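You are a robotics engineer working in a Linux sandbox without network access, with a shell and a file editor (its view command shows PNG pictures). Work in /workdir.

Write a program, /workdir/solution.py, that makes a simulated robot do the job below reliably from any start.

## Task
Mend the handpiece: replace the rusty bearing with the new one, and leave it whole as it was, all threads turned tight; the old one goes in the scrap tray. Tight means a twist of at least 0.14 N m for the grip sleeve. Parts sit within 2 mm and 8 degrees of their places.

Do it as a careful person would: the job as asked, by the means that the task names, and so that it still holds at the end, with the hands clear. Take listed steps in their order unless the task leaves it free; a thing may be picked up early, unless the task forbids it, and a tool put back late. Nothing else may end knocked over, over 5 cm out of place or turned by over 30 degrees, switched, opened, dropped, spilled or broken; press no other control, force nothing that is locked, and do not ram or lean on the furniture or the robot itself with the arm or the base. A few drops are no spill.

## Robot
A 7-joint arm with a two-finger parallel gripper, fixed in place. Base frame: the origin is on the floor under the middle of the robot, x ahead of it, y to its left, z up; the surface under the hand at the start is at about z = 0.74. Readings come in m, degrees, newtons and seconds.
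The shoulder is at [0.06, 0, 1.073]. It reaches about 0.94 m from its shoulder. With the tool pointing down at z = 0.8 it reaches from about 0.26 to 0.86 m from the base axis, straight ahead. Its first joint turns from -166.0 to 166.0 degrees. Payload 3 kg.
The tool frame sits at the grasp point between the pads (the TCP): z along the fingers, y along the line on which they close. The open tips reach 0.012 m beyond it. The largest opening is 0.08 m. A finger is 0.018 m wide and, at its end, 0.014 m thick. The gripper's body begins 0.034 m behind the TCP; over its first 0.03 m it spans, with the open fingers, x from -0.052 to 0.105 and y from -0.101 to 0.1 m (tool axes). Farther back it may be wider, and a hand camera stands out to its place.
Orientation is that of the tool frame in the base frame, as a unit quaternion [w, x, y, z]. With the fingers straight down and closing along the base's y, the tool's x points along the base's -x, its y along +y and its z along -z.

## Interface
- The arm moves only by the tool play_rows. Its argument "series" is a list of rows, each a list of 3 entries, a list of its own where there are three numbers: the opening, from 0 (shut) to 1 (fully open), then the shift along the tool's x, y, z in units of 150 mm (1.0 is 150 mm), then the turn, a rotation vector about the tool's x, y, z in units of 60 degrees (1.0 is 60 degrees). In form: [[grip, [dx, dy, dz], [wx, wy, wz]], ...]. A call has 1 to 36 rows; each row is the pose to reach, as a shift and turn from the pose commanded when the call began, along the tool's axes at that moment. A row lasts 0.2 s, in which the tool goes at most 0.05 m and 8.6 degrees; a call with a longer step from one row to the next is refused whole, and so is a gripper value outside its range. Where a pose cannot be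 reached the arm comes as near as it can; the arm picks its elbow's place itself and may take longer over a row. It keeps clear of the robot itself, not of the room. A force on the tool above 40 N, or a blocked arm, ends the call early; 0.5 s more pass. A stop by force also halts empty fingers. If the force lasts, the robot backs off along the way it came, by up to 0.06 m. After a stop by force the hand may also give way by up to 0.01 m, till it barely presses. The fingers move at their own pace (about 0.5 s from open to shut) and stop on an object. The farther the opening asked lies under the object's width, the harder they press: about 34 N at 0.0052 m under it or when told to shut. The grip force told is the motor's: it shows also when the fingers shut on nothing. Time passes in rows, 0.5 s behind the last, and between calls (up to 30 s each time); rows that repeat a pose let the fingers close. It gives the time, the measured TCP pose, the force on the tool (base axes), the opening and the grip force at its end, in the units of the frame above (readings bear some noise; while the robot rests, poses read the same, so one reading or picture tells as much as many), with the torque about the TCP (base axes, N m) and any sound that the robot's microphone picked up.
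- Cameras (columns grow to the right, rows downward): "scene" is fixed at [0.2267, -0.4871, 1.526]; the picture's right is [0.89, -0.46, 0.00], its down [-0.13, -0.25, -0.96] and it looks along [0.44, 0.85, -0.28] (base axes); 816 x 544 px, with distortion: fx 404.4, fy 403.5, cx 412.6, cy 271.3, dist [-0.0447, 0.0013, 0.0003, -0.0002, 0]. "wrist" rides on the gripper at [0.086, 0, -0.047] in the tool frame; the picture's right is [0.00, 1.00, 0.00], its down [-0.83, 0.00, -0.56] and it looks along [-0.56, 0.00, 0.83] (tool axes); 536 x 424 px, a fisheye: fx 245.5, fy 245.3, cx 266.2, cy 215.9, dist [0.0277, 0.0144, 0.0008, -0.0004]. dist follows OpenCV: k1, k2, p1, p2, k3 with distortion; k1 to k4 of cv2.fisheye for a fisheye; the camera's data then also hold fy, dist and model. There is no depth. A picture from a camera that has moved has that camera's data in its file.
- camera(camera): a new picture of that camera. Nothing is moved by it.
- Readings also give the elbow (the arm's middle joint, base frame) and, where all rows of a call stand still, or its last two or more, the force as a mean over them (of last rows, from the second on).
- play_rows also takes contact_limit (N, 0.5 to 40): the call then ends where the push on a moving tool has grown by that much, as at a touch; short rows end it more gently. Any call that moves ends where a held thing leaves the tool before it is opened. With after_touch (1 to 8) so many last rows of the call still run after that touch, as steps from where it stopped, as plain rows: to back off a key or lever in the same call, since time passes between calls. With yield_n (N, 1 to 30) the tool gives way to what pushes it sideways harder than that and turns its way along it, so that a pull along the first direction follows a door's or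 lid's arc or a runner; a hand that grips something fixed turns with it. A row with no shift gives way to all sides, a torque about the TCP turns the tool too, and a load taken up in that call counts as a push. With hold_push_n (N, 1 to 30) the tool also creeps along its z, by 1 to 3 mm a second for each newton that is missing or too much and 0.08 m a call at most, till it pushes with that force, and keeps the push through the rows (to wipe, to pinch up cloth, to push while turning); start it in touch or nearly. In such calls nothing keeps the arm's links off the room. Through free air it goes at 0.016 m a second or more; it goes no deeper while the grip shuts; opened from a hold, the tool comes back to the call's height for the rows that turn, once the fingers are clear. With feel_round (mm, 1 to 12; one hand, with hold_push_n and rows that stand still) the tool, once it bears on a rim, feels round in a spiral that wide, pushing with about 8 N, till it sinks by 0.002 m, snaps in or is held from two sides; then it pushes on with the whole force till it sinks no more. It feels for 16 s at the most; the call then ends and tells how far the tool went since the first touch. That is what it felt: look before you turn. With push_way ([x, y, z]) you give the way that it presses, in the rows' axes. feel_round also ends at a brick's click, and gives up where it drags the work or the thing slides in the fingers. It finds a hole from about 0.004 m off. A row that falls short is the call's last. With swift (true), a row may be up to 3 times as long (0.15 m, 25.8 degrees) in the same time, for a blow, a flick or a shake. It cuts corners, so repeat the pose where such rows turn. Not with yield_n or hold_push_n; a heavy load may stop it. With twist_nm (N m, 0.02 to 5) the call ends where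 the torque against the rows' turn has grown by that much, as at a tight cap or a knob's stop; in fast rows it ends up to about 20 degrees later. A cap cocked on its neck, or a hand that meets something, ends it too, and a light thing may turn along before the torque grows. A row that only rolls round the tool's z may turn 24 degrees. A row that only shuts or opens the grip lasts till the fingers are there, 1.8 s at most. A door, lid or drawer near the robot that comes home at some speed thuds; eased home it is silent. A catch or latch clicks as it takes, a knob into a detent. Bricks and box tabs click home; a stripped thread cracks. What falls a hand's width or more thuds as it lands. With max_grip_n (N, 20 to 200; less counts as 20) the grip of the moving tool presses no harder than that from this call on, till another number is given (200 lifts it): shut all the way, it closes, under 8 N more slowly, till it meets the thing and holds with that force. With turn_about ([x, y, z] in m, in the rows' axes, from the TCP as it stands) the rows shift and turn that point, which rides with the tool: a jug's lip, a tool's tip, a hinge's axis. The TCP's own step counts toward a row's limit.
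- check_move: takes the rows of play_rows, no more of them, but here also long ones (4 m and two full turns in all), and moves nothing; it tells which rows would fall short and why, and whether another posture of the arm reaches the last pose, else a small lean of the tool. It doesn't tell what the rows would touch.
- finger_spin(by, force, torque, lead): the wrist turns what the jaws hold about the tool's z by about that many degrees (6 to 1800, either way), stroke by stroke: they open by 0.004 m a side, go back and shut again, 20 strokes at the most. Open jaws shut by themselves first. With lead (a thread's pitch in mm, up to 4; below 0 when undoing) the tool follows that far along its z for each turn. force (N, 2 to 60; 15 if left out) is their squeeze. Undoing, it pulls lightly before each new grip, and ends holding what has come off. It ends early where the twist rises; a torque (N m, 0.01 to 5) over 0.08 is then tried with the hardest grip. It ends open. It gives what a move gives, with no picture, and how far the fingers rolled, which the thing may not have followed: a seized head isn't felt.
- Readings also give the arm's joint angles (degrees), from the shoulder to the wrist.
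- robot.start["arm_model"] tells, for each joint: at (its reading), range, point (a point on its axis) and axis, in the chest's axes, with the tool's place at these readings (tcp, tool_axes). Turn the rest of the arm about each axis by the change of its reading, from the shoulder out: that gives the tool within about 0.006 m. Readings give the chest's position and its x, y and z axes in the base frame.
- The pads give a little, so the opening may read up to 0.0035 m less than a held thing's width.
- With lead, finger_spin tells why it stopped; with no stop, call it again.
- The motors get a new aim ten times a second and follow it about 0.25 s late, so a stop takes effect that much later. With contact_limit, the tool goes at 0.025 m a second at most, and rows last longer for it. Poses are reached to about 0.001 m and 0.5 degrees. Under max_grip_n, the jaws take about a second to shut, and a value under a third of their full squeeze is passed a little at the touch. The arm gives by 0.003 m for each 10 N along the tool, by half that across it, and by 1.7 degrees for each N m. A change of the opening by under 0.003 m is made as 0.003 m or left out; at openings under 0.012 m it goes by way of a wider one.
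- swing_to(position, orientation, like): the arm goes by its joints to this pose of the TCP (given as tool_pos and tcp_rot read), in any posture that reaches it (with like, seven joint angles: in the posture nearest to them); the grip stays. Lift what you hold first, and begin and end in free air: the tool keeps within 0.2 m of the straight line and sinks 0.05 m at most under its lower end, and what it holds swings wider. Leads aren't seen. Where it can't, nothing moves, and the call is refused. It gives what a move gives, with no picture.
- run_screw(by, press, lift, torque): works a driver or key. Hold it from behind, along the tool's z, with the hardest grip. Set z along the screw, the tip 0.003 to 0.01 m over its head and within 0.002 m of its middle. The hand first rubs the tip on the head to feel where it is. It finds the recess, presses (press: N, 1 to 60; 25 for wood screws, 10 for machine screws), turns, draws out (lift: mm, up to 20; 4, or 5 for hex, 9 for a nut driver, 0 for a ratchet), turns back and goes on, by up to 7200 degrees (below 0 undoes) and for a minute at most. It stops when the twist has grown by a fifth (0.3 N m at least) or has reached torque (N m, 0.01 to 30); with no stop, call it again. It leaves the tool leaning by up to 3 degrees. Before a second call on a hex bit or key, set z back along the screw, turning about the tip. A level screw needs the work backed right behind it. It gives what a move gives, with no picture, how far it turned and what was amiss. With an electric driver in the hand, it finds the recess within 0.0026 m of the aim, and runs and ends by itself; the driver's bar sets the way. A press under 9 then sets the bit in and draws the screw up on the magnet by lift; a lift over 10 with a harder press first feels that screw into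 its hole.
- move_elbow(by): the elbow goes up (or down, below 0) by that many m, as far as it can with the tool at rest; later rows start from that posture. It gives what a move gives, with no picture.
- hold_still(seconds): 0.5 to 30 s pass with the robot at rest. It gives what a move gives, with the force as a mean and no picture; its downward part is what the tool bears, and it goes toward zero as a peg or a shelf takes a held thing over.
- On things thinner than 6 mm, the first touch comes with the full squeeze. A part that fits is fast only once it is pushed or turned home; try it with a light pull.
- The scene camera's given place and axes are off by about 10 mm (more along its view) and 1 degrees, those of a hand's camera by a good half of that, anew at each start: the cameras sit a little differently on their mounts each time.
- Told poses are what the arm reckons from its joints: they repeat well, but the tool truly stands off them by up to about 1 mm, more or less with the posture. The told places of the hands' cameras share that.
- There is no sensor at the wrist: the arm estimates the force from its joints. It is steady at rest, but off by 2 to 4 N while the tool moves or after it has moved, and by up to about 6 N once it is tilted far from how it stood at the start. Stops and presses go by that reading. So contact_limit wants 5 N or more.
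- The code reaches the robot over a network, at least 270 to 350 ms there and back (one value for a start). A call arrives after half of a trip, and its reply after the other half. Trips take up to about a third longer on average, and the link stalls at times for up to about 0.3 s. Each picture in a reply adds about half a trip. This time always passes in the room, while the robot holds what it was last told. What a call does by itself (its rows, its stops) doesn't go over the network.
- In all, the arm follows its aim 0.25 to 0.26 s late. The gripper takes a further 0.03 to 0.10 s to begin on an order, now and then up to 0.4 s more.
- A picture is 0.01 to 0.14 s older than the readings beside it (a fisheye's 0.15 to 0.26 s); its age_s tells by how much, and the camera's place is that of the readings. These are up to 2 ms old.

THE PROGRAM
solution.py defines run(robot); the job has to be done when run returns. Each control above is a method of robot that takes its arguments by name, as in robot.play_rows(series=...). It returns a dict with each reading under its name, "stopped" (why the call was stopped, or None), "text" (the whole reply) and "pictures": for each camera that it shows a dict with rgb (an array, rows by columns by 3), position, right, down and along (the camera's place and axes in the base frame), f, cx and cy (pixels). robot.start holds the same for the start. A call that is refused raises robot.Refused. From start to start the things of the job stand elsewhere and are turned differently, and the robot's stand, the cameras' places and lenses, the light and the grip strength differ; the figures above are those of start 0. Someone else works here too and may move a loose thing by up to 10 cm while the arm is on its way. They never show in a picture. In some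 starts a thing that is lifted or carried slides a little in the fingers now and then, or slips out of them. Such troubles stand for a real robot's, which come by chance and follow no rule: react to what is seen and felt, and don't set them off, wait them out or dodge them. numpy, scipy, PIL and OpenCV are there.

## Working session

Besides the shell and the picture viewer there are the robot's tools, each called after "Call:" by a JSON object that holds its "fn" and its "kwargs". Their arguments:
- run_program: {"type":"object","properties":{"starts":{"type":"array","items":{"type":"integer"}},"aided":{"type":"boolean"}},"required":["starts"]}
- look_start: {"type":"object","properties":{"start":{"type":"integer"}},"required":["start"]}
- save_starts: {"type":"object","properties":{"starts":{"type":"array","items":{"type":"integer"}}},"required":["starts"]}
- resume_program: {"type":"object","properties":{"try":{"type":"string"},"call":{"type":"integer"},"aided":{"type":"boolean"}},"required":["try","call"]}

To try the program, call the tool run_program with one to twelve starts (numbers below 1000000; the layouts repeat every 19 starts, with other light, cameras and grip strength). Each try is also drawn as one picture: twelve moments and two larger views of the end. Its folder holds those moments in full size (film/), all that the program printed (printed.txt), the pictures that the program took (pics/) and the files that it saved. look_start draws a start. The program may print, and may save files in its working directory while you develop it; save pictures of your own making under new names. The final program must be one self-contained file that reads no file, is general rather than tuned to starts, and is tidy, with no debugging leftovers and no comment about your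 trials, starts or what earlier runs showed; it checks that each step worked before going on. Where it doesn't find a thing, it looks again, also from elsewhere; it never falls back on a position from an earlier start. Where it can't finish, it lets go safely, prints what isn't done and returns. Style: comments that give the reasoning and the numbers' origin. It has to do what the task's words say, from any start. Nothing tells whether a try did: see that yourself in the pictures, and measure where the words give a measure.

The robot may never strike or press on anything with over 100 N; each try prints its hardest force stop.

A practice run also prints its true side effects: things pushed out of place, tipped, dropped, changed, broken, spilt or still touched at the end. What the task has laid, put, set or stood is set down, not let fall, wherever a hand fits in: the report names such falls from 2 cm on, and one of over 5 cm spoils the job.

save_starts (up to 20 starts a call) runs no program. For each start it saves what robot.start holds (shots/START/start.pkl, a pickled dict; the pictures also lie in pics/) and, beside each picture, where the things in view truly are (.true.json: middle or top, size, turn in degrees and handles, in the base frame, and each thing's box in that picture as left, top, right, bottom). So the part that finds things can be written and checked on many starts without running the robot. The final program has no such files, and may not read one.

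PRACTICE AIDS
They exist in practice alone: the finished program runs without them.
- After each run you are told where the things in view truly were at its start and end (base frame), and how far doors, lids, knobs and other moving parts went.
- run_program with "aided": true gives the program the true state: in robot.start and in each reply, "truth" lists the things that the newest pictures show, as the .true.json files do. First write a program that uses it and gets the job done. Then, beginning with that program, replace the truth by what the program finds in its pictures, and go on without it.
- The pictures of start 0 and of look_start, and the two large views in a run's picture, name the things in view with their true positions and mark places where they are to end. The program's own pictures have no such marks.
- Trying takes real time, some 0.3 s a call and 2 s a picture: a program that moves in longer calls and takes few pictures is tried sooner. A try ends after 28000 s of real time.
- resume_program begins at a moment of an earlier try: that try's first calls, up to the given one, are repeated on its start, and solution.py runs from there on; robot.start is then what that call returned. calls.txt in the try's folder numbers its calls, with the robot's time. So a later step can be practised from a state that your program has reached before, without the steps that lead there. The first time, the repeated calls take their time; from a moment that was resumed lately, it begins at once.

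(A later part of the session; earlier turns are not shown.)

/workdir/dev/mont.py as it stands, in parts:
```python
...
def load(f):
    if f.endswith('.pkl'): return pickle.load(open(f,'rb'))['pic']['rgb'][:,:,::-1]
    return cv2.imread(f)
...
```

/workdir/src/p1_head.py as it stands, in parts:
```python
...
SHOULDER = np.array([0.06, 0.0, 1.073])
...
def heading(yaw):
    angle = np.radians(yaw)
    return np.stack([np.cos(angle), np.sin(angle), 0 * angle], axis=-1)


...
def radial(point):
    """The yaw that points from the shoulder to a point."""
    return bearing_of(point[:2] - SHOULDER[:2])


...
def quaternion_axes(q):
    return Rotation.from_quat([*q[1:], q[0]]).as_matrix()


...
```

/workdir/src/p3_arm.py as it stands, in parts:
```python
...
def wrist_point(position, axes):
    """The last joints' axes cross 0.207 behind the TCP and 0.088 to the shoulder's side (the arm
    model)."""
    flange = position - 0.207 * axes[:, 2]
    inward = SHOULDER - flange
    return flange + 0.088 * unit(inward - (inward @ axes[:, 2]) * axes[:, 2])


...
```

```bash
cd /workdir; grep -n "" runs/062_start81/log.txt | grep -v "hunt\|identify\|track board False\|stance grip" | cut -c1-200 | awk -F: '$1>420' | sed -n 1,230p
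```

```text
421:     > is_home ['grip sleeve'] False
423: 754.9 whereabouts/approach/travel play [0.2272, 0.7024, 0.94] y5 l0 F [0.5, -0.9, 0.8] T -0.01 w 0.0421 0.1 J3 70   
424:   pic 110_bring-whereabouts-approach 
425: 757.4 bring/whereabouts/approach play [0.2293, 0.7015, 0.8261] y5 l0 F [1.2, -0.5, -0.4] T -0.04 w 0.0421 0.0 J3 64   
426:   pic 111_bring-whereabouts-approach 
427:     > is_seated ['grip sleeve'] False
428:     > whereabouts ['grip sleeve'] astray
429: 760.7 find/revisit/travel play [0.2293, 0.7017, 1.0399] y5 l0 F [1.3, -1.6, -0.6] T 0.01 w 0.0421 0.2 J3 73   
430: 763.0 find/revisit/travel play [0.3322, 0.5488, 1.0398] y45 l0 F [-0.1, -0.4, -1.6] T -0.09 w 0.08 0.1 J3 90   
431:   pic 112_rescue-find-revisit 
432:     > track tray True [ 0.3802  0.401  33.6199] [ 0.3811  0.3994 33.5268] 1.0
433: 766.0 find/revisit/travel play [0.3544, 0.5678, 0.9699] y-261 l0 F [1.9, -0.7, -0.4] T 0.01 w 0.08 0.1 J3 87   
434:   pic 113_rescue-find-revisit 
435: 770.6 find/revisit/travel play [0.3547, 0.5676, 0.9701] y-11 l0 F [2.1, -1.8, 0.7] T 0.05 w 0.08 0.1 J3 79   
436:   pic 114_rescue-find-revisit 
437: 773.4 find/revisit/travel play [0.409, 0.4673, 0.9602] y34 l0 F [1.4, 0.3, -1.5] T 0.08 w 0.08 0.2 J3 87   
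438:   pic 115_rescue-find-revisit 
439: 776.2 find/revisit/travel play [0.2626, 0.6195, 0.9603] y59 l0 F [1.9, -1.7, -2.2] T 0.0 w 0.08 0.1 J3 82   
440:   pic 116_rescue-find-revisit 
441: 778.5 find/revisit/travel play [0.355, 0.5686, 0.9454] y44 l0 F [1.5, -0.6, -0.5] T 0.04 w 0.08 0.1 J3 81   
442:   pic 117_rescue-find-revisit 
443:     > track tray True [ 0.3809  0.4012 33.7079] [ 0.3814  0.3997 33.5984] 0.78
444: 780.9 find/revisit/travel play [0.3548, 0.5684, 1.0408] y44 l0 F [-0.2, 0.1, -0.1] T -0.02 w 0.08 0.0 J3 88   
445: 783.8 find/revisit/travel play [0.4982, 0.278, 1.0403] y33 l0 F [0.6, -1.7, 1.8] T 0.09 w 0.08 0.0 J3 103   
446:   pic 118_rescue-find-revisit 
447: 788.1 find/revisit/travel play [0.0382, 0.5203, 1.0393] y-268 l0 F [1.7, -2.6, -0.3] T 0.08 w 0.08 0.0 J3 100   
448:   pic 119_rescue-find-revisit 
449:     > track board True [2.472000e-01 6.852000e-01 3.150589e+02] [2.47600e-01 6.82700e-01 3.14853e+02] 0.91
450:     > fit_part ['grip sleeve'] (0.32, array([0.0766, 0.7521, 0.7531]), 'tilt', 96, 'az', -1)
451:     > fit_part ['grip sleeve'] (0.32, array([0.0767, 0.7524, 0.7531]), 'tilt', 96, 'az', 0)
452:     > fit_part ['grip sleeve'] (0.26, array([0.0644, 0.7596, 0.7533]), 'tilt', 98, 'az', 155)
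453:     > fit_part ['grip sleeve'] (0.24, array([0.3484, 0.7329, 0.7674]), 'tilt', 96, 'az', 129)
454: 800.6 _insp2/inspect/travel play [0.0764, 0.7492, 0.9391] y29 l0 F [0.5, -2.4, -0.4] T 0.11 w 0.08 0.1 J3 62   
455: 806.1 find/_insp2/inspect play [0.0772, 0.7499, 0.8293] y29 l0 F [0.6, -3.0, 0.2] T 0.04 w 0.08 0.0 J3 57 12  
456:   pic 120_find-_insp2-inspect 
457: 808.6 _insp2/inspect/travel play [0.0765, 0.7497, 0.9399] y29 l0 F [1.3, -1.3, 0.5] T -0.07 w 0.08 0.1 J3 62   
458: 812.1 _insp2/inspect/travel play [0.0768, 0.75, 0.9399] y-241 l0 F [0.6, -1.1, -0.9] T 0.01 w 0.08 0.1 J3 71   
459: 817.6 find/_insp2/inspect play [0.0772, 0.75, 0.8297] y-241 l0 F [-0.2, -1.7, -1.1] T 0.01 w 0.08 0.1 J3 65 12  
460:   pic 121_find-_insp2-inspect 
461: 820.1 _insp2/inspect/travel play [0.0768, 0.7495, 0.9393] y-241 l0 F [2.2, -2.1, -0.1] T -0.07 w 0.08 0.1 J3 70   
462: 823.6 _insp2/inspect/travel play [0.077, 0.7498, 0.9396] y-151 l0 F [-0.1, -0.9, -0.3] T -0.04 w 0.08 0.0 J3 76   
463: 829.0 find/_insp2/inspect play [0.0762, 0.7501, 0.8304] y-151 l0 F [1.7, -2.1, -1.2] T 0.03 w 0.08 0.0 J3 70 12  
464:   pic 122_find-_insp2-inspect 
465:     > fit_part ['grip sleeve'] (0.42, array([0.0754, 0.7567, 0.7541]), 'tilt', 97, 'az', 0)
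466:     > fit_part ['grip sleeve'] (0.42, array([0.0753, 0.7568, 0.754 ]), 'tilt', 97, 'az', 0)
467:     > fit_part ['grip sleeve'] (0.42, array([0.0753, 0.7568, 0.754 ]), 'tilt', 97, 'az', 0)
468: 837.2 rescue/seize/travel play [0.0765, 0.7498, 0.94] y-151 l0 F [0.6, 0.1, 0.4] T 0.0 w 0.08 0.1 J3 77   
469: 841.6 rescue/seize/travel play [0.0757, 0.7551, 0.9399] y69 l0 F [0.3, -1.9, -0.7] T -0.04 w 0.0375 0.0 J3 67   
470: 844.5 rescue/seize/travel play [0.0755, 0.7577, 0.9402] y-0 l0 F [1.2, -0.9, -1.1] T -0.02 w 0.0375 0.1 J3 59   
471: 852.5 take/rescue/seize play [0.0757, 0.7573, 0.7974] y0 l0 F [0.4, -1.9, -0.2] T 0.12 w 0.0375 0.1 J3 54 8  
472: 855.7 take/rescue/seize play [0.0759, 0.7565, 0.7538] y-0 l0 F [0.8, -1.7, -0.7] T 0.01 w 0.0375 0.0 J3 51 8  
473: 857.2 seize/grip/try_grip play [0.0759, 0.7565, 0.7539] y-0 l0 F [1.0, -1.7, -0.7] T 0.01 w 0.0255 40.8 J3 51   
475: 859.1 take/rescue/lay_aside play [0.0754, 0.7567, 0.7838] y0 l0 F [1.3, -2.0, 0.0] T -0.01 w 0.0255 41.4 J3 54   
476: 861.6 rescue/lay_aside/travel play [0.0753, 0.7571, 0.9402] y0 l0 F [0.0, -1.7, 1.2] T 0.0 w 0.0253 40.8 J3 59   
477: 865.0 rescue/lay_aside/travel play [0.219, 0.4504, 0.9407] y-5 l0 F [2.0, -3.4, -1.6] T -0.07 w 0.0253 40.8 J3 90   
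478: 867.5 take/rescue/lay_aside play [0.2187, 0.4507, 0.8099] y-5 l0 F [1.6, 0.2, 0.0] T 0.03 w 0.0253 40.7 J3 51   
479: 872.6 take/rescue/lay_aside play [0.218, 0.4511, 0.7532] y-5 l0 F [-1.5, -1.4, 0.5] T 0.1 w 0.0253 41.4 J3 24 6 row 22: touch; the commanded pose now lies on the row's line 
480: 874.0 take/rescue/lay_aside play [0.2179, 0.4513, 0.7542] y-5 l0 F [-0.8, -1.3, 0.5] T 0.13 w 0.0253 40.3 J3 25   
481: 875.4 rescue/lay_aside/release play [0.2178, 0.4513, 0.7542] y-5 l0 F [-0.7, -1.3, 0.9] T 0.13 w 0.0313 0.1 J3 25   
482: 877.3 take/rescue/lay_aside hold [0.2178, 0.4513, 0.7542] y-5 l0 F [-0.9, -1.2, 0.9] T 0.13 w 0.0313 0.1 J3 25   
483: 880.3 take/rescue/lay_aside play [0.2178, 0.4511, 0.8102] y-5 l0 F [2.2, -1.9, -0.9] T 0.02 w 0.0313 0.0 J3 34   
484:     > shared_lean ['rusty bearing'] 0
485:     > stance rusty bearing [0.3587 0.5709 0.869 ] [ 0.   44.73  0.  ]
486: 882.7 take_off/over_home/travel play [0.2176, 0.4513, 0.9399] y-5 l0 F [2.3, -0.4, 0.6] T 0.01 w 0.0313 0.0 J3 52   
487: 885.2 take_off/over_home/travel play [0.3588, 0.5705, 0.9395] y45 l0 F [2.8, -0.8, 1.1] T -0.02 w 0.0313 0.0 J3 46   
488:   pic 123_bring-take-take_off 
489:     > is_home ['rusty bearing'] True
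490: 887.4 bring/take/take_off play [0.3588, 0.5712, 0.8841] y45 l0 F [0.3, -1.0, 0.4] T 0.03 w 0.0313 0.0 J3 42   
491: 889.3 take/take_off/close_on play [0.3584, 0.5711, 0.869] y45 l0 F [0.8, -0.8, -1.0] T 0.02 w 0.0313 0.0 J3 41 8  
492: 890.8 close_on/grip/try_grip play [0.3588, 0.5715, 0.8695] y45 l0 F [1.5, 1.9, 0.1] T 0.0 w 0.0161 40.8 J3 41   
493: 892.8 bring/take/take_off play [0.3593, 0.5708, 0.9047] y45 l0 F [0.9, 0.4, -1.7] T -0.02 w 0.0161 40.5 J3 43   
494:     > stance rusty bearing [0.3815 0.4003 0.755 ] [  1.26 124.73   0.  ]
495: 894.7 scrap/approach/travel play [0.3584, 0.571, 0.9406] y45 l0 F [0.5, -0.5, -0.1] T 0.01 w 0.0161 41.1 J3 46   
496: 897.0 scrap/approach/travel play [0.3726, 0.4613, 0.9398] y-264 l0 F [-0.1, 0.3, -1.5] T 0.05 w 0.0 29.6 J3 63  row 8: the held thing left the tool; the commanded pose is n ['heard: thud']
497: 898.2 bring/let_go play [0.3725, 0.4613, 0.9398] y-264 l0 F [0.2, -0.2, -1.9] T 0.08 w 0.0299 0.0 J3 63   
498:     > stance rusty bearing [0.3587 0.5709 0.869 ] [ 0.   44.73  0.  ]
499: 900.8 whereabouts/over_home/travel play [0.3588, 0.5715, 0.9395] y45 l0 F [-0.5, -0.2, -2.1] T -0.01 w 0.0299 0.0 J3 45   
500:   pic 124_bring-whereabouts 
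501:     > is_home ['rusty bearing'] False
502:     > whereabouts ['rusty bearing'] astray
503: 903.2 find/revisit/travel play [0.3588, 0.5708, 1.0401] y45 l0 F [0.4, -1.5, -0.8] T 0.0 w 0.0299 0.0 J3 51   
504: 905.0 find/revisit/travel play [0.3324, 0.5483, 1.0395] y45 l0 F [1.0, -1.3, -0.9] T 0.01 w 0.08 0.2 J3 53   
505:   pic 125_rescue-find-revisit 
506:     > track holder True [  0.5351   0.4707 329.3833] [  0.5331   0.4699 329.3285] 1.0
507: 908.0 find/revisit/travel play [0.3546, 0.5673, 0.9698] y-261 l0 F [2.1, -0.8, -0.7] T -0.04 w 0.08 0.0 J3 56   
508:   pic 126_rescue-find-revisit 
509: 912.5 find/revisit/travel play [0.355, 0.5678, 0.9703] y-11 l0 F [1.0, -0.8, -0.3] T -0.01 w 0.08 0.0 J3 37   
510:   pic 127_rescue-find-revisit 
511: 915.3 find/revisit/travel play [0.4094, 0.468, 0.9601] y34 l0 F [2.5, -1.8, -0.4] T 0.01 w 0.08 0.0 J3 44   
512:   pic 128_rescue-find-revisit 
513: 918.1 find/revisit/travel play [0.2623, 0.6186, 0.9599] y59 l0 F [0.6, -1.4, -0.8] T -0.11 w 0.08 0.1 J3 47   
514:   pic 129_rescue-find-revisit 
515:     > track holder True [  0.5336   0.47   329.276 ] [  0.5322   0.4714 329.3765] 1.0
516: 920.4 find/revisit/travel play [0.3554, 0.568, 0.9448] y44 l0 F [0.8, -2.2, -0.8] T 0.0 w 0.08 0.0 J3 44   
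517:   pic 130_rescue-find-revisit 
518:     > track holder True [  0.5322   0.4714 329.3765] [  0.5333   0.4702 329.4195] 1.0
519: 922.8 find/revisit/travel play [0.3552, 0.5683, 1.0404] y44 l0 F [0.6, -1.9, -0.4] T 0.09 w 0.08 0.0 J3 48   
520: 925.6 find/revisit/travel play [0.4984, 0.2784, 1.0406] y33 l0 F [-0.1, -2.3, 0.4] T 0.0 w 0.08 0.1 J3 37   
521:   pic 131_rescue-find-revisit 
522: 930.0 find/revisit/travel play [0.038, 0.5202, 1.0397] y-268 l0 F [0.2, -1.8, -0.2] T 0.03 w 0.08 0.1 J3 73   
523:   pic 132_rescue-find-revisit 
524:     > fit_part ['rusty bearing'] (0.68, array([0.3694, 0.4778, 0.7433]), 'tilt', 0, 'az', 58)
525: 939.8 _insp2/inspect/travel play [0.3699, 0.4776, 0.9392] y-3 l0 F [1.3, 0.1, 0.1] T -0.01 w 0.08 0.1 J3 49   
526: 943.2 find/_insp2/inspect play [0.3693, 0.4782, 0.88] y-3 l0 F [0.2, -1.9, 1.0] T 0.01 w 0.08 0.0 J3 43 12  
527:   pic 133_find-_insp2-inspect 
528: 945.4 _insp2/inspect/travel play [0.369, 0.478, 0.9397] y-3 l0 F [1.3, -0.9, -1.3] T 0.07 w 0.08 0.0 J3 50   
529: 948.8 _insp2/inspect/travel play [0.3691, 0.4776, 0.9399] y87 l0 F [1.5, -2.2, -1.5] T 0.05 w 0.08 0.1 J3 65   
530: 954.3 find/_insp2/inspect play [0.3691, 0.4774, 0.8302] y87 l0 F [1.8, 0.9, 0.6] T 0.0 w 0.08 0.1 J3 50 12  
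531:   pic 134_find-_insp2-inspect 
532: 956.8 _insp2/inspect/travel play [0.3688, 0.4779, 0.9402] y87 l0 F [1.7, -1.2, 0.2] T 0.1 w 0.08 0.1 J3 65   
533: 960.3 _insp2/inspect/travel play [0.3697, 0.4779, 0.9401] y-183 l0 F [2.1, -0.6, -0.2] T 0.01 w 0.08 0.1 J3 76   
534: 964.0 find/_insp2/inspect play [0.3695, 0.4781, 0.8801] y-183 l0 F [1.5, -1.7, -0.2] T 0.06 w 0.08 0.1 J3 69 12  
535:   pic 135_find-_insp2-inspect 
536:     > fit_part ['rusty bearing'] (0.64, array([0.3696, 0.4783, 0.7435]), 'tilt', 2, 'az', 123)
537:     > fit_part ['rusty bearing'] (0.64, array([0.3697, 0.4782, 0.7435]), 'tilt', 179, 'az', -104)
538: 968.3 rescue/seize/travel play [0.369, 0.4776, 0.9398] y-183 l0 F [0.4, -0.8, 0.1] T 0.01 w 0.08 0.1 J3 77   
539: 971.5 rescue/seize/travel play [0.3699, 0.4785, 0.9403] y-267 l0 F [0.6, -0.7, -2.2] T 0.0 w 0.0276 0.1 J3 66   
540: 979.6 take/rescue/seize play [0.3699, 0.4783, 0.7968] y-267 l0 F [-0.3, -0.3, 0.6] T 0.04 w 0.0276 0.0 J3 47 8  
541: 982.8 take/rescue/seize play [0.3701, 0.4782, 0.7528] y-267 l0 F [1.5, -2.2, -0.8] T -0.01 w 0.0276 0.0 J3 43 8  
542: 984.3 seize/grip/try_grip play [0.3701, 0.4782, 0.7529] y-267 l0 F [1.4, -2.3, -0.8] T -0.01 w 0.0156 41.0 J3 43   
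543: 986.2 bring/take/rescue play [0.3699, 0.4783, 0.7827] y-267 l0 F [0.0, -1.1, -0.8] T 0.01 w 0.0156 41.9 J3 46   
544:     > stance rusty bearing [0.3808 0.3995 0.755 ] [  1.25 124.73   0.  ]
545: 989.0 scrap/approach/travel play [0.3699, 0.4779, 0.9404] y-267 l0 F [0.6, -0.8, 0.7] T -0.01 w 0.0147 40.7 J3 66   
546: 991.1 scrap/approach/travel play [0.3808, 0.3992, 0.9398] y-235 l0 F [2.9, -2.6, 0.0] T 0.05 w 0.0147 40.9 J3 80   
547:   pic 136_bring-scrap-approach [('rusty ', [0.381, 0.4, 0.93], 0)]
548: 993.7 bring/scrap/approach play [0.3812, 0.4004, 0.7995] y-235 l0 F [0.1, -1.6, -1.1] T 0.05 w 0.0147 41.0 J3 53   
549:   pic 137_bring-scrap-approach [('rusty ', [0.381, 0.4, 0.79], 0)]
550: 995.8 bring/scrap play [0.3813, 0.4011, 0.7691] y-235 l0 F [-0.6, -1.3, 0.3] T 0.07 w 0.0147 41.1 J3 49   
551: 998.8 bring/scrap play [0.3812, 0.4007, 0.7573] y-235 l0 F [0.4, -1.2, 2.1] T -0.03 w 0.0147 41.2 J3 48 6 row 11: touch; the commanded pose now lies on the row's line 
552:1000.1 bring/scrap play [0.3813, 0.4005, 0.7587] y-235 l0 F [1.8, -0.9, -1.0] T 0.0 w 0.0147 41.4 J3 48   
553:1001.7 bring/scrap/release play [0.3812, 0.4006, 0.7587] y-235 l0 F [1.8, -1.0, -0.9] T 0.0 w 0.0297 0.0 J3 48   
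554:1003.3 bring/scrap play [0.3813, 0.4011, 0.7788] y-235 l0 F [1.2, -0.8, -1.0] T -0.01 w 0.0297 0.1 J3 50   
555:1004.8 bring/scrap/try_grip play [0.3813, 0.4011, 0.7787] y-235 l0 F [1.2, -0.6, -1.1] T -0.01 w 0.0 32.1 J3 50   
556:1006.2 scrap/try_grip/release play [0.3813, 0.4011, 0.7787] y-235 l0 F [1.3, -0.7, -1.1] T 0.0 w 0.0299 0.0 J3 50   
557:1008.9 bring/scrap/look_from_above play [0.3808, 0.4006, 0.9397] y-235 l0 F [1.2, -0.4, 0.6] T -0.02 w 0.0299 0.0 J3 80   
558:   pic 138_bring-scrap-look_from_above 
559:     > is_seated ['rusty bearing'] True
560:     > shared_lean ['new bearing'] 0
561:     > stance new bearing [0.5132 0.4827 0.766 ] [ 0.5  94.73  0.  ]
562:1012.6 pick_up/approach/travel play [0.5128, 0.4825, 0.94] y-265 l0 F [0.6, 0.8, -0.7] T 0.02 w 0.0329 0.1 J3 55   
563:   pic 139_take-pick_up-approach 
564:     > track board True [2.462000e-01 6.816000e-01 3.151662e+02] [2.459000e-01 6.849000e-01 3.151489e+02] 0.46
565:     > track tray True [ 0.3813  0.4008 33.7524] [ 0.3799  0.4003 33.5723] 1.0
566:1015.3 take/pick_up/approach play [0.513, 0.4832, 0.8115] y-265 l0 F [1.0, -1.3, 1.4] T 0.0 w 0.0329 0.0 J3 46   
567:   pic 140_take-pick_up-approach 
568:     > is_seated ['new bearing'] True
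569:1018.9 take/pick_up/close_on play [0.5135, 0.4836, 0.7657] y-265 l0 F [0.3, -1.8, -1.5] T 0.12 w 0.0329 0.0 J3 42 8  
570:1020.4 close_on/grip/try_grip play [0.5135, 0.4836, 0.7659] y-265 l0 F [0.3, -1.8, -0.8] T 0.14 w 0.0156 40.5 J3 42   
571:1022.4 bring/take/pick_up play [0.5134, 0.4838, 0.7777] y-265 l0 F [0.8, -0.5, 2.5] T -0.05 w 0.0156 41.7 J3 43   
572:   pic 141_bring-take-pick_up [('new be', [0.514, 0.483, 0.777], 0)]
573:1025.0 bring/take/pick_up play [0.513, 0.4841, 0.811] y-265 l0 F [1.7, -0.1, -2.1] T 0.02 w 0.0156 40.9 J3 46   
574:     > stance new bearing [0.3587 0.5709 0.862 ] [ 0.   44.73  0.  ]
575:1027.4 fit/over_home/travel play [0.5132, 0.4838, 0.94] y-265 l0 F [0.4, -1.2, -1.4] T -0.02 w 0.0156 40.5 J3 55   
576:1029.8 fit/over_home/travel play [0.3585, 0.5705, 0.9402] y45 l0 F [0.4, -0.4, 0.1] T -0.02 w 0.0156 41.3 J3 50   
577:   pic 142_bring-fit [('new be', [0.36, 0.571, 0.94], 1)]
578:1032.4 bring/fit/insert play [0.3586, 0.5708, 0.8999] y45 l0 F [1.4, -2.1, -0.4] T 0.12 w 0.0156 41.7 J3 47   
579:1035.8 bring/fit/insert play [0.3586, 0.5712, 0.8615] y45 l0 F [0.5, -0.4, 1.5] T 0.01 w 0.0154 41.3 J3 44 6 row 12: touch; the commanded pose now lies on the row's line 
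580:1037.2 bring/fit/release play [0.3586, 0.5712, 0.8615] y45 l0 F [0.7, -0.1, 0.6] T 0.01 w 0.0322 0.0 J3 44   
581:     > stance new bearing [0.3587 0.5709 0.862 ] [ 0.   44.73  0.  ]
582:1039.2 fit/over_home/travel play [0.3588, 0.571, 0.9404] y45 l0 F [-1.5, -1.0, -0.8] T -0.02 w 0.0322 0.1 J3 48   
583:1040.4 fit/over_home/travel play [0.3588, 0.571, 0.94] y45 l0 F [-1.4, -0.9, -0.7] T -0.02 w 0.0322 0.0 J3 48   
584:   pic 143_bring-fit 
585:     > is_home ['new bearing'] True
586:1043.2 _insp2/inspect/travel play [0.2188, 0.4502, 0.9402] y11 l0 F [1.6, -0.3, 0.5] T -0.07 w 0.08 0.1 J3 63   
587:1048.8 find/_insp2/inspect play [0.2186, 0.4503, 0.8298] y11 l0 F [1.1, -3.5, -0.8] T 0.15 w 0.08 0.0 J3 43 12  
588:   pic 144_find-_insp2-inspect 
589:1051.3 _insp2/inspect/travel play [0.2184, 0.4505, 0.9403] y11 l0 F [0.3, -0.4, -2.1] T 0.03 w 0.08 0.1 J3 65   
590:1054.8 _insp2/inspect/travel play [0.2189, 0.451, 0.9395] y-259 l0 F [1.8, -2.5, 0.8] T -0.02 w 0.08 0.1 J3 61   
591:1060.2 find/_insp2/inspect play [0.2183, 0.451, 0.8301] y-259 l0 F [1.3, -1.7, 0.2] T -0.05 w 0.08 0.0 J3 45 12  
592:   pic 145_find-_insp2-inspect 
593:1062.8 _insp2/inspect/travel play [0.2189, 0.4512, 0.9401] y-259 l0 F [1.8, -0.1, -1.2] T 0.0 w 0.08 0.1 J3 65   
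594:1066.3 _insp2/inspect/travel play [0.2191, 0.4516, 0.9404] y-169 l0 F [0.6, -1.5, -1.0] T -0.05 w 0.08 0.0 J3 62   
595:1071.9 find/_insp2/inspect play [0.2186, 0.4509, 0.8303] y-170 l0 F [0.6, -0.3, -0.8] T 0.03 w 0.08 0.1 J3 45 12  
596:   pic 146_find-_insp2-inspect 
597:     > fit_part ['grip sleeve'] (0.4, array([0.2179, 0.4521, 0.7533]), 'tilt', 96, 'az', -5)
598:     > fit_part ['grip sleeve'] (0.4, array([0.2179, 0.452 , 0.7535]), 'tilt', 96, 'az', -5)
599:     > fit_part ['grip sleeve'] (0.4, array([0.2179, 0.452 , 0.7535]), 'tilt', 96, 'az', -5)
600:1077.1 rescue/seize/travel play [0.2184, 0.4516, 0.9404] y-170 l0 F [1.6, -1.8, -1.0] T 0.0 w 0.08 0.1 J3 68   
601:1081.6 rescue/seize/travel play [0.2209, 0.4516, 0.9405] y49 l29 F [0.8, -0.9, -2.3] T -0.05 w 0.038 0.0 J3 52   
602:1084.0 rescue/seize/travel play [0.2222, 0.4515, 0.9401] y-5 l40 F [2.7, -1.9, -3.5] T -0.09 w 0.038 0.0 J3 50   
603:1092.0 take/rescue/seize play [0.2216, 0.4517, 0.7987] y-5 l40 F [2.5, -1.1, -5.2] T 0.04 w 0.038 0.1 J3 41 8  
604:1095.3 take/rescue/seize play [0.222, 0.4518, 0.7558] y-5 l40 F [2.4, -1.7, -3.4] T -0.07 w 0.038 0.1 J3 38 8  
605:1096.8 seize/grip/try_grip play [0.2219, 0.4517, 0.7557] y-5 l40 F [2.3, -1.7, -3.5] T -0.07 w 0.0253 40.7 J3 38   
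606:1098.6 bring/take/rescue play [0.2217, 0.4516, 0.7861] y-5 l40 F [2.1, -1.2, -4.8] T -0.03 w 0.0253 40.4 J3 40   
607:1101.1 take/rescue/travel play [0.2213, 0.4518, 0.9399] y-5 l40 F [3.8, 0.4, -4.7] T -0.07 w 0.0253 41.0 J3 50   
608:1103.8 take/rescue/travel play [0.2499, 0.538, 0.9398] y38 l14 F [0.3, -1.1, -0.4] T 0.07 w 0.0 31.2 J3 40  row 10: the held thing left the tool; the commanded pose is  ['heard: thud']
609:1105.0 bring/let_go play [0.25, 0.538, 0.9399] y38 l14 F [0.1, -1.1, -0.6] T 0.07 w 0.0299 0.1 J3 40   
611:1106.8 whereabouts/over_home/travel play [0.3594, 0.5704, 0.9392] y45 l0 F [1.6, -2.1, -1.0] T 0.04 w 0.0421 0.0 J3 40   
612:   pic 147_bring-whereabouts 
613:     > is_home ['grip sleeve'] False
615:1110.6 whereabouts/approach/travel play [0.2273, 0.7036, 0.9402] y5 l0 F [0.4, -1.0, -0.6] T 0.04 w 0.0421 0.0 J3 30   
616:   pic 148_bring-whereabouts-approach 
617:     > track holder True [  0.5336   0.4713 329.5244] [  0.5326   0.4698 329.3221] 0.81
618:     > track board True [2.459000e-01 6.849000e-01 3.151489e+02] [2.467000e-01 6.831000e-01 3.150698e+02] 0.86
619:1113.1 bring/whereabouts/approach play [0.2284, 0.702, 0.8265] y5 l0 F [3.2, -1.6, -1.0] T 0.19 w 0.0421 0.2 J3 28   
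620:   pic 149_bring-whereabouts-approach 
621:     > is_seated ['grip sleeve'] False
622:     > whereabouts ['grip sleeve'] astray
623:1116.5 find/revisit/travel play [0.2284, 0.7012, 1.0402] y5 l0 F [2.7, -0.9, -2.3] T 0.06 w 0.0421 0.1 J3 32   
624:1118.7 find/revisit/travel play [0.3326, 0.5484, 1.0396] y45 l0 F [0.1, -0.5, 0.3] T -0.01 w 0.08 0.1 J3 42   
625:   pic 150_rescue-find-revisit 
626:     > track tray True [ 0.3794  0.4013 33.6325] [ 0.3811  0.3996 33.4379] 1.0
627:1121.8 find/revisit/travel play [0.3543, 0.5674, 0.9703] y-261 l0 F [1.0, -1.4, -0.5] T 0.04 w 0.08 0.0 J3 47   
628:   pic 151_rescue-find-revisit 
629:1126.2 find/revisit/travel play [0.3546, 0.5681, 0.97] y-11 l0 F [-1.4, -2.2, -0.5] T 0.01 w 0.08 0.0 J3 28   
630:   pic 152_rescue-find-revisit 
631:1129.2 find/revisit/travel play [0.409, 0.4681, 0.9595] y34 l0 F [1.6, -2.6, 0.4] T 0.05 w 0.08 0.1 J3 33   
632:   pic 153_rescue-find-revisit 
633:1132.2 find/revisit/travel play [0.2624, 0.6196, 0.9597] y59 l0 F [1.5, -0.6, 0.5] T -0.08 w 0.08 0.1 J3 39   
634:   pic 154_rescue-find-revisit 
635:1134.3 find/revisit/travel play [0.3556, 0.5678, 0.9452] y44 l0 F [-0.1, -2.1, -0.6] T -0.07 w 0.08 0.2 J3 34   
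636:   pic 155_rescue-find-revisit 
637:1136.8 find/revisit/travel play [0.3552, 0.5679, 1.0407] y44 l0 F [1.0, -0.4, -1.1] T 0.06 w 0.08 0.1 J3 37   
638:1139.7 find/revisit/travel play [0.4986, 0.2784, 1.0406] y33 l0 F [1.7, -1.8, -1.6] T -0.01 w 0.08 0.0 J3 24   
639:   pic 156_rescue-find-revisit 
640:1144.0 find/revisit/travel play [0.038, 0.5208, 1.0393] y-268 l0 F [0.7, -0.3, -0.1] T -0.02 w 0.08 0.0 J3 57   
641:   pic 157_rescue-find-revisit 
642:     > fit_part ['grip sleeve'] (0.06, array([0.5379, 0.4739, 0.7631]), 'tilt', 96, 'az', 157)
643:     > fit_part ['grip sleeve'] (0.32, array([0.0877, 0.4007, 0.7531]), 'tilt', 96, 'az', 47)
644:     > fit_part ['grip sleeve'] (0.34, array([0.0774, 0.3853, 0.7694]), 'tilt', 5, 'az', 154)
645:     > fit_part ['grip sleeve'] (0.23, array([0.2671, 0.6605, 0.7806]), 'tilt', 36, 'az', -83)
646:1158.0 _insp2/inspect/travel play [0.0774, 0.3852, 0.94] y27 l0 F [1.2, 0.6, -0.6] T 0.05 w 0.08 0.1 J3 56   
647:1163.5 find/_insp2/inspect play [0.0773, 0.386, 0.8301] y28 l0 F [1.7, -0.6, -0.3] T 0.18 w 0.08 0.0 J3 58 12  
648:   pic 158_find-_insp2-inspect 
649:1166.2 _insp2/inspect/travel play [0.077, 0.3851, 0.9404] y28 l0 F [1.0, -0.6, -1.3] T -0.09 w 0.08 0.1 J3 55   
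650:1169.6 _insp2/inspect/travel play [0.077, 0.3858, 0.9398] y-243 l0 F [2.4, -0.1, -3.0] T 0.07 w 0.08 0.1 J3 38   
651:1175.1 find/_insp2/inspect play [0.0775, 0.3857, 0.83] y-243 l0 F [2.0, -1.1, -1.0] T 0.11 w 0.08 0.0 J3 38 12  
652:   pic 159_find-_insp2-inspect 
653:1177.7 _insp2/inspect/travel play [0.0774, 0.3856, 0.9396] y-243 l0 F [2.4, -1.7, 0.4] T 0.06 w 0.08 0.0 J3 42   
654:1181.2 _insp2/inspect/travel play [0.0778, 0.3855, 0.9398] y-152 l0 F [0.1, -1.1, -1.3] T 0.12 w 0.08 0.0 J3 26   
```

```bash
cd /workdir; grep -n "" runs/062_start81/log.txt | cut -c1-220 | awk -F: '$1>654' | sed -n 1,75p
```

```text
655:1186.7 find/_insp2/inspect play [0.077, 0.3853, 0.8296] y-153 l0 F [2.2, -1.7, -0.4] T -0.03 w 0.08 0.0 J3 26 12  
656:   pic 160_find-_insp2-inspect 
657:     > fit_part ['grip sleeve'] (0.36, array([0.0875, 0.4009, 0.7531]), 'tilt', 96, 'az', 46)
658:     > fit_part ['grip sleeve'] (0.36, array([0.0876, 0.4009, 0.7531]), 'tilt', 96, 'az', 46)
659:     > fit_part ['grip sleeve'] (0.36, array([0.0876, 0.4009, 0.7531]), 'tilt', 96, 'az', 46)
660:     > fit_part ['grip sleeve'] (0.18, array([0.0428, 0.348 , 0.7531]), 'tilt', 96, 'az', -44)
661:1195.5 rescue/seize/travel play [0.0773, 0.3852, 0.9401] y-153 l0 F [1.6, -1.4, 0.3] T -0.03 w 0.08 0.1 J3 27   
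662:1199.9 rescue/seize/travel play [0.0862, 0.3987, 0.9396] y69 l0 F [2.2, -1.6, -0.4] T -0.05 w 0.038 0.0 J3 52   
663:1201.6 rescue/seize/travel play [0.0878, 0.401, 0.94] y46 l0 F [-0.1, -2.6, -1.1] T 0.13 w 0.038 0.1 J3 56   
664:1209.7 take/rescue/seize play [0.0871, 0.401, 0.7969] y46 l0 F [-0.8, -1.6, 1.3] T 0.11 w 0.038 0.0 J3 40 8  
665:1212.9 take/rescue/seize play [0.0874, 0.4009, 0.7532] y46 l0 F [1.0, -1.7, 0.7] T 0.15 w 0.038 0.0 J3 27 8  
666:1214.4 seize/grip/try_grip play [0.0875, 0.4009, 0.7532] y46 l0 F [1.0, -1.6, 0.8] T 0.16 w 0.0255 41.1 J3 27   
667:     > stance grip sleeve [0.2187 0.4509 0.77  ] [ 10.43  -5.27 -55.  ]
668:1216.3 take/rescue/lay_aside play [0.0876, 0.4005, 0.7828] y46 l0 F [1.2, 0.6, -1.8] T 0.09 w 0.0255 40.6 J3 35   
669:1218.9 rescue/lay_aside/travel play [0.0878, 0.401, 0.9403] y46 l0 F [0.0, -2.5, 0.0] T 0.06 w 0.0255 40.8 J3 60   
670:1221.3 rescue/lay_aside/travel play [0.2188, 0.4513, 0.9404] y-5 l0 F [1.5, -1.5, -2.0] T 0.05 w 0.0255 41.0 J3 88   
671:1223.8 take/rescue/lay_aside play [0.219, 0.4502, 0.8093] y-5 l0 F [2.0, -2.2, -1.1] T 0.03 w 0.0255 41.2 J3 134   
672:1225.7 take/rescue/lay_aside play [0.2186, 0.4511, 0.7999] y-5 l0 F [2.5, 0.0, 1.9] T -0.04 w 0.0255 40.8 J3 136 6 row 5: touch; the commanded pose now lies on the row's line, 
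673:1227.0 take/rescue/lay_aside play [0.2187, 0.4513, 0.8011] y-5 l0 F [1.6, 0.2, 0.3] T -0.04 w 0.0255 40.3 J3 136   
674:1228.4 rescue/lay_aside/release play [0.2187, 0.4513, 0.801] y-5 l0 F [1.8, 0.1, 0.7] T -0.04 w 0.0315 0.0 J3 136   
675:1230.2 take/rescue/lay_aside hold [0.2187, 0.4513, 0.801] y-5 l0 F [1.7, 0.2, 0.6] T -0.05 w 0.0315 0.1 J3 136   
676:1231.7 take/rescue/lay_aside play [0.2187, 0.4508, 0.8096] y-5 l0 F [2.2, -1.0, 0.2] T 0.04 w 0.0315 0.1 J3 134   
677:1233.9 _insp2/inspect/travel play [0.2187, 0.4511, 0.9401] y-5 l0 F [1.6, -0.2, -0.3] T 0.06 w 0.0315 0.0 J3 88   
678:1235.4 _insp2/inspect/travel play [0.2188, 0.4512, 0.9402] y10 l0 F [2.4, -0.9, 0.3] T -0.03 w 0.0796 0.0 J3 87   
679:1241.1 find/_insp2/inspect play [0.2188, 0.4508, 0.8299] y10 l0 F [2.3, -0.2, -1.9] T 0.07 w 0.0796 0.1 J3 48 12  
680:   pic 161_find-_insp2-inspect 
681:1243.6 _insp2/inspect/travel play [0.2191, 0.4509, 0.9403] y10 l0 F [1.9, -0.9, -0.7] T 0.02 w 0.0796 0.0 J3 82   
682:1247.1 _insp2/inspect/travel play [0.2187, 0.451, 0.9397] y-259 l0 F [0.9, -1.6, -1.3] T -0.04 w 0.0796 0.1 J3 75   
683:1252.5 find/_insp2/inspect play [0.2187, 0.4506, 0.83] y-259 l0 F [0.5, -0.2, 0.4] T 0.07 w 0.0796 0.1 J3 48 12  
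684:   pic 162_find-_insp2-inspect 
685:1255.1 _insp2/inspect/travel play [0.2185, 0.4507, 0.94] y-259 l0 F [1.9, -0.6, -1.3] T -0.11 w 0.0796 0.1 J3 78   
686:1258.5 _insp2/inspect/travel play [0.2188, 0.4508, 0.9397] y-170 l0 F [0.2, -0.5, -1.0] T 0.05 w 0.0796 0.1 J3 72   
687:1264.0 find/_insp2/inspect play [0.2189, 0.4508, 0.83] y-170 l0 F [1.8, -0.3, -2.7] T 0.09 w 0.0796 0.1 J3 47 12  
688:   pic 163_find-_insp2-inspect 
689:     > fit_part ['grip sleeve'] (0.29, array([0.2245, 0.4505, 0.7771]), 'tilt', 4, 'az', -58)
690:     > fit_part ['grip sleeve'] (0.16, array([0.2161, 0.4742, 0.7531]), 'tilt', 96, 'az', 111)
691:     > fit_part ['grip sleeve'] (0.18, array([0.1979, 0.4402, 0.7531]), 'tilt', 96, 'az', -158)
692:     > fit_part ['grip sleeve'] (0.18, array([0.2376, 0.45  , 0.7686]), 'tilt', 96, 'az', 3)
693:1273.7 rescue/seize/travel play [0.2189, 0.4504, 0.9398] y-170 l0 F [1.6, -0.5, -1.5] T 0.05 w 0.0796 0.0 J3 75   
694:1278.4 rescue/seize/travel play [0.2247, 0.4503, 0.9398] y47 l0 F [0.3, -0.6, 0.5] T 0.12 w 0.0375 0.0 J3 74   
695:1286.5 take/rescue/seize play [0.2244, 0.4504, 0.797] y48 l0 F [0.8, -2.3, -1.3] T 0.18 w 0.0375 0.0 J3 41 8  
696:1288.5 take/rescue/seize play [0.2247, 0.4506, 0.7771] y48 l0 F [0.6, -1.8, 0.5] T -0.05 w 0.0375 0.1 J3 38 8  
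697:1289.9 seize/grip/try_grip play [0.2248, 0.4506, 0.7771] y48 l0 F [0.6, -1.6, 0.6] T -0.05 w 0.0265 40.6 J3 38   
698:1291.8 bring/take/rescue play [0.2246, 0.4505, 0.8074] y48 l0 F [0.0, -1.1, -0.8] T -0.13 w 0.0265 41.1 J3 44   
699:     > stance grip sleeve [0.3587 0.5709 0.8595] [ 0.   44.73  0.  ]
700:1294.3 fit/over_home/travel play [0.2244, 0.45, 0.9399] y48 l0 F [0.5, -1.2, -2.0] T -0.02 w 0.0265 41.3 J3 82   
701:1296.8 fit/over_home/travel play [0.3593, 0.571, 0.9394] y45 l0 F [2.6, -1.2, 2.1] T 0.06 w 0.0265 41.1 J3 50   
702:   pic 164_bring-fit [('grip s', [0.359, 0.57, 0.931], 180)]
703:     > sleeve_sag [] 0.006199999999999981
704:1298.7 bring/fit/insert play [0.3589, 0.5709, 0.9269] y45 l0 F [1.7, -0.7, -1.0] T 0.05 w 0.0265 40.8 J3 49   
705:1301.3 bring/fit/insert play [0.3592, 0.5717, 0.902] y45 l0 F [1.1, -1.1, 0.1] T -0.04 w 0.0265 41.3 J3 47 6 row 9: touch; the commanded pose now lies on the row's line, 
706:1302.6 bring/fit/insert play [0.3593, 0.5717, 0.902] y45 l0 F [-0.1, -2.1, -0.7] T 0.1 w 0.0265 41.0 J3 46 6 row 2: touch; the commanded pose now lies on the row's line, 
707:1303.9 bring/fit/insert play [0.3593, 0.5715, 0.9057] y45 l0 F [1.1, -0.9, 0.2] T -0.03 w 0.0265 41.5 J3 47   
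708:1305.1 bring/fit/insert play [0.3588, 0.5712, 0.9056] y45 l0 F [1.9, 2.6, 0.2] T -0.02 w 0.0265 41.0 J3 47   
709:1306.6 bring/fit/insert play [0.3586, 0.5714, 0.9017] y45 l0 F [1.3, -1.8, 1.4] T -0.01 w 0.0265 41.4 J3 46 6 row 4: touch; the commanded pose now lies on the row's line, 
710:1308.0 bring/fit/insert play [0.3587, 0.5714, 0.9017] y45 l0 F [1.6, -1.3, -0.1] T -0.03 w 0.0265 40.9 J3 46 6 row 3: touch; the commanded pose now lies on the row's line, 
711:1309.3 bring/fit/insert play [0.3588, 0.5713, 0.9049] y45 l0 F [0.3, 2.8, -3.1] T 0.04 w 0.0265 40.4 J3 46   
712:1310.6 bring/fit/insert play [0.3595, 0.5716, 0.9057] y45 l0 F [-1.3, -0.8, -1.8] T 0.04 w 0.0265 40.8 J3 46   
713:1312.1 bring/fit/insert play [0.3595, 0.5717, 0.9017] y45 l0 F [0.9, -2.0, 0.4] T -0.08 w 0.0265 40.9 J3 46 6 row 3: touch; the commanded pose now lies on the row's line, 
714:1313.4 bring/fit/insert play [0.3595, 0.5717, 0.9017] y45 l0 F [0.5, -2.2, 1.2] T -0.05 w 0.0265 40.9 J3 46 6 row 2: touch; the commanded pose now lies on the row's line, 
715:1314.7 bring/fit/insert play [0.3595, 0.5716, 0.9055] y45 l0 F [2.1, -0.2, 0.6] T 0.03 w 0.0265 40.7 J3 46   
716:1316.0 bring/fit/insert play [0.3584, 0.5714, 0.9054] y45 l0 F [2.0, -0.1, 1.1] T 0.04 w 0.0265 41.1 J3 46   
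717:1317.5 bring/fit/insert play [0.359, 0.5717, 0.9014] y45 l0 F [2.0, -1.5, 2.9] T 0.1 w 0.0265 40.7 J3 46 6 row 4: touch; the commanded pose now lies on the row's line, 
718:1318.8 bring/fit/insert play [0.3589, 0.5716, 0.9014] y45 l0 F [1.9, -1.8, 2.6] T 0.04 w 0.0262 41.1 J3 46 6 row 2: touch; the commanded pose now lies on the row's line, 
719:1320.1 bring/fit/insert play [0.3586, 0.5715, 0.9052] y45 l0 F [1.7, -2.0, 1.0] T 0.02 w 0.0262 40.8 J3 46   
720:1321.4 bring/fit/insert play [0.3591, 0.5713, 0.9052] y45 l0 F [0.3, 1.5, 0.5] T 0.03 w 0.0262 41.3 J3 46   
721:1322.9 bring/fit/insert play [0.3595, 0.5715, 0.9016] y45 l0 F [0.4, -0.2, 2.1] T 0.01 w 0.0262 40.9 J3 45 6 row 4: touch; the commanded pose now lies on the row's line, 
722:1324.3 bring/fit/insert play [0.3594, 0.5715, 0.9016] y45 l0 F [1.0, -0.8, 1.5] T 0.0 w 0.0262 41.0 J3 45 6 row 2: touch; the commanded pose now lies on the row's line, 
723:1325.5 bring/fit/insert play [0.3592, 0.5713, 0.9055] y45 l0 F [2.0, 2.7, -0.6] T -0.14 w 0.0262 41.0 J3 46   
724:1326.8 bring/fit/insert play [0.359, 0.5712, 0.9055] y45 l1 F [3.3, 5.1, -1.0] T -0.15 w 0.0262 41.7 J3 46   
725:1328.3 bring/fit/insert play [0.3587, 0.5713, 0.9019] y45 l1 F [2.6, 2.1, 0.8] T 0.0 w 0.0262 40.9 J3 45 6 row 4: touch; the commanded pose now lies on the row's line, 
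726:1329.7 bring/fit/insert play [0.3585, 0.5714, 0.902] y45 l1 F [1.4, 1.5, -0.3] T 0.0 w 0.0262 40.8 J3 45 6 row 3: touch; the commanded pose now lies on the row's line, 
727:1330.9 bring/fit/insert play [0.3586, 0.5712, 0.9052] y45 l0 F [2.9, 6.6, -4.8] T -0.12 w 0.0262 41.2 J3 45   
728:1332.2 bring/fit/insert play [0.3591, 0.5715, 0.9058] y45 l0 F [0.7, -1.2, -1.4] T -0.01 w 0.0262 40.6 J3 45   
729:1333.7 bring/fit/insert play [0.3593, 0.5717, 0.9015] y45 l0 F [0.6, -3.9, 1.3] T -0.01 w 0.0262 41.0 J3 45 6 row 3: touch; the commanded pose now lies on the row's line, 
```

```bash
cd /workdir; python3 - <<'E'
import pickle,glob,numpy as np
fs=sorted(glob.glob('runs/062_start81/*.pkl'))
for k in [0,7,13,14,15,16,19,110,112,118,119,122,135,150,158,160,161,162,163,164]:
    d=pickle.load(open(fs[k],'rb')); r=d['reading']
    print(k,np.round(r['tool_pos'],3),r['joint angles'],r['elbow'])
print(pickle.load(open('shots/0/start.pkl','rb'))['arm_model'] if glob.glob('shots/0/start.pkl') else '')
E
grep -n "" runs/062_start81/calls.txt | sed -n '1,3p;60,66p' | cut -c1-250
```

```text
0 [0.332 0.549 1.039] [47.2, 13.2, 17.7, 106.8, -4.6, 60.6, 21.6] [0.143, 0.1258, 1.363]
7 [0.038 0.52  1.039] [60.9, -3.1, 31.3, 126.7, 1.8, 56.1, -1.1] [0.0481, 0.0672, 1.3919]
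13 [0.219 0.45  0.83 ] [58.4, 15.4, 11.1, 141.4, -6.8, 23.7, -115.1] [0.131, 0.146, 1.3559]
14 [0.274 0.604 0.94 ] [1.3, 47.0, 67.8, 121.7, -142.1, 26.5, 104.4] [0.3101, 0.082, 1.2661]
15 [0.228 0.7   0.94 ] [24.8, 53.8, 66.4, 109.2, -124.0, 60.5, 108.1] [0.2769, 0.1839, 1.233]
16 [0.337 0.55  1.02 ] [-17.1, 38.9, 86.1, 130.8, -121.0, 44.7, 104.1] [0.2782, 0.0192, 1.3151]
19 [0.217 0.43  1.02 ] [-44.1, 45.0, 117.8, 159.2, -116.5, 56.4, 109.8] [0.2521, -0.0841, 1.324]
110 [0.227 0.702 0.94 ] [33.0, 63.8, 69.9, 78.1, -59.3, 77.8, 98.5] [0.2659, 0.226, 1.1869]
112 [0.332 0.549 1.04 ] [-2.8, 57.1, 90.5, 102.4, -57.5, 83.7, 53.2] [0.3289, 0.0691, 1.2451]
118 [0.498 0.278 1.04 ] [-49.7, 63.6, 103.1, 121.5, -60.7, 86.7, 41.3] [0.2989, -0.1581, 1.23]
119 [0.038 0.52  1.039] [8.0, 53.7, 100.5, 122.2, -53.8, 79.0, 38.0] [0.2919, 0.115, 1.272]
122 [0.076 0.75  0.83 ] [50.5, 79.2, 70.2, 68.3, -72.2, 76.0, -94.0] [0.2011, 0.2932, 1.1048]
135 [0.37  0.478 0.88 ] [-7.5, 47.7, 69.0, 119.0, -56.5, 56.1, -83.9] [0.3211, 0.043, 1.2639]
150 [0.333 0.548 1.04 ] [25.1, 16.4, 41.9, 106.6, -12.4, 61.5, 27.1] [0.1711, 0.1129, 1.3588]
158 [0.077 0.386 0.83 ] [23.0, 10.6, 58.2, 157.2, -27.4, 19.4, 79.4] [0.125, 0.104, 1.3759]
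160 [0.077 0.385 0.83 ] [59.6, 5.4, 26.0, 158.5, -8.0, 16.6, -114.3] [0.081, 0.108, 1.381]
161 [0.219 0.451 0.83 ] [17.7, 24.1, 48.2, 139.3, -37.9, 29.5, 86.9] [0.212, 0.1131, 1.339]
162 [0.219 0.451 0.83 ] [18.4, 23.8, 47.5, 139.4, -36.9, 29.4, -3.9] [0.2101, 0.1141, 1.3402]
163 [0.219 0.451 0.83 ] [18.8, 23.6, 47.1, 139.4, -36.8, 29.1, -93.8] [0.2091, 0.1141, 1.3398]
164 [0.359 0.571 0.939] [19.3, 35.5, 49.5, 102.9, -31.6, 56.7, 37.0] [0.2541, 0.134, 1.299]
{'at': [72.06, -5.55, 0.51, 122.26, 0.04, 63.29, 72.53], 'range': [[-164.0, 164.0], [-99.0, 99.0], [-164.0, 164.0], [6.0, 174.0], [-164.0, 164.0], [-33.0, 179.0], [-209.0, 119.0]], 'point': [[0.06, 0.0, 0.0], [0.06, 0.0, 0.0], [0.0506, -0.0291, 0.3145], [0.0752, 0.0493, 0.3225], [0.1892, 0.4119, 0.2236], [0.1892, 0.4119, 0.2236], [0.2156, 0.4958, 0.1166]], 'axis': [[0.0, 0.0, 1.0], [-0.9514, 0.308, 0.0], [-0.0298, -0.092, 0.9953], [-0.9541, 0.2996, -0.0009], [0.268, 0.8521, -0.4495], [-0.954, 0.2999, -0.0003], [0.0002, -0.0002, -1.0]], 'slides': [False, False, False, False, False, False, False], 'tcp': [0.2156, 0.4958, 0.0166], 'tool_axes': [[-1.0, -0.0003, -0.0002], [-0.0003, 1.0, -0.0002], [0.0002, -0.0002, -1.0]]}
1:1 4.4 s play_rows
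2:2 4.8 s camera
3:3 7.5 s play_rows
60:60 196.4 s camera
61:61 198.6 s play_rows
62:62 201.4 s play_rows
63:63 201.8 s camera
64:64 205.9 s play_rows
65:65 206.3 s camera
66:66 217.6 s play_rows
```

```bash
cd /workdir; python3 - <<'E'
import pickle,glob,numpy as np,sys
exec(open('src/p1_head.py').read()); exec(open('src/p3_arm.py').read())
for run in sorted(glob.glob('runs/059_start*'))+['runs/062_start81','runs/061_start81','runs/058_start68']:
    o=[]
    for f in sorted(glob.glob(run+'/*.pkl'))[:170]:
        r=pickle.load(open(f,'rb'))['reading']; p=np.array(r['tool_pos']); ax=quaternion_axes(r['tcp_rot'])
        w=wrist_point(p,ax); o.append((np.array(r['elbow'])-SHOULDER)@heading(radial(w)+90))
    o=np.array(o); print(run,len(o),np.round([o.min(),np.median(o),o.max()],3))
E
```

```text
runs/059_start70 38 [-0.158 -0.009  0.028]
runs/059_start71 38 [-0.119 -0.022  0.033]
runs/059_start72 38 [-0.128 -0.022 -0.006]
runs/059_start73 38 [-0.105 -0.027 -0.01 ]
runs/059_start74 38 [-0.131 -0.013  0.015]
runs/059_start75 38 [-0.066 -0.027 -0.01 ]
runs/059_start76 38 [-0.143 -0.026 -0.007]
runs/059_start77 38 [-0.13  -0.016  0.018]
runs/059_start78 38 [-0.066  0.007  0.027]
runs/059_start79 38 [-0.122 -0.029 -0.013]
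runs/059_start80 38 [-0.032 -0.019  0.01 ]
runs/059_start81 148 [-0.137  0.021  0.083]
runs/062_start81 170 [-0.261 -0.193  0.046]
runs/061_start81 42 [-0.139  0.122  0.172]
runs/058_start68 97 [-0.059  0.009  0.262]
```

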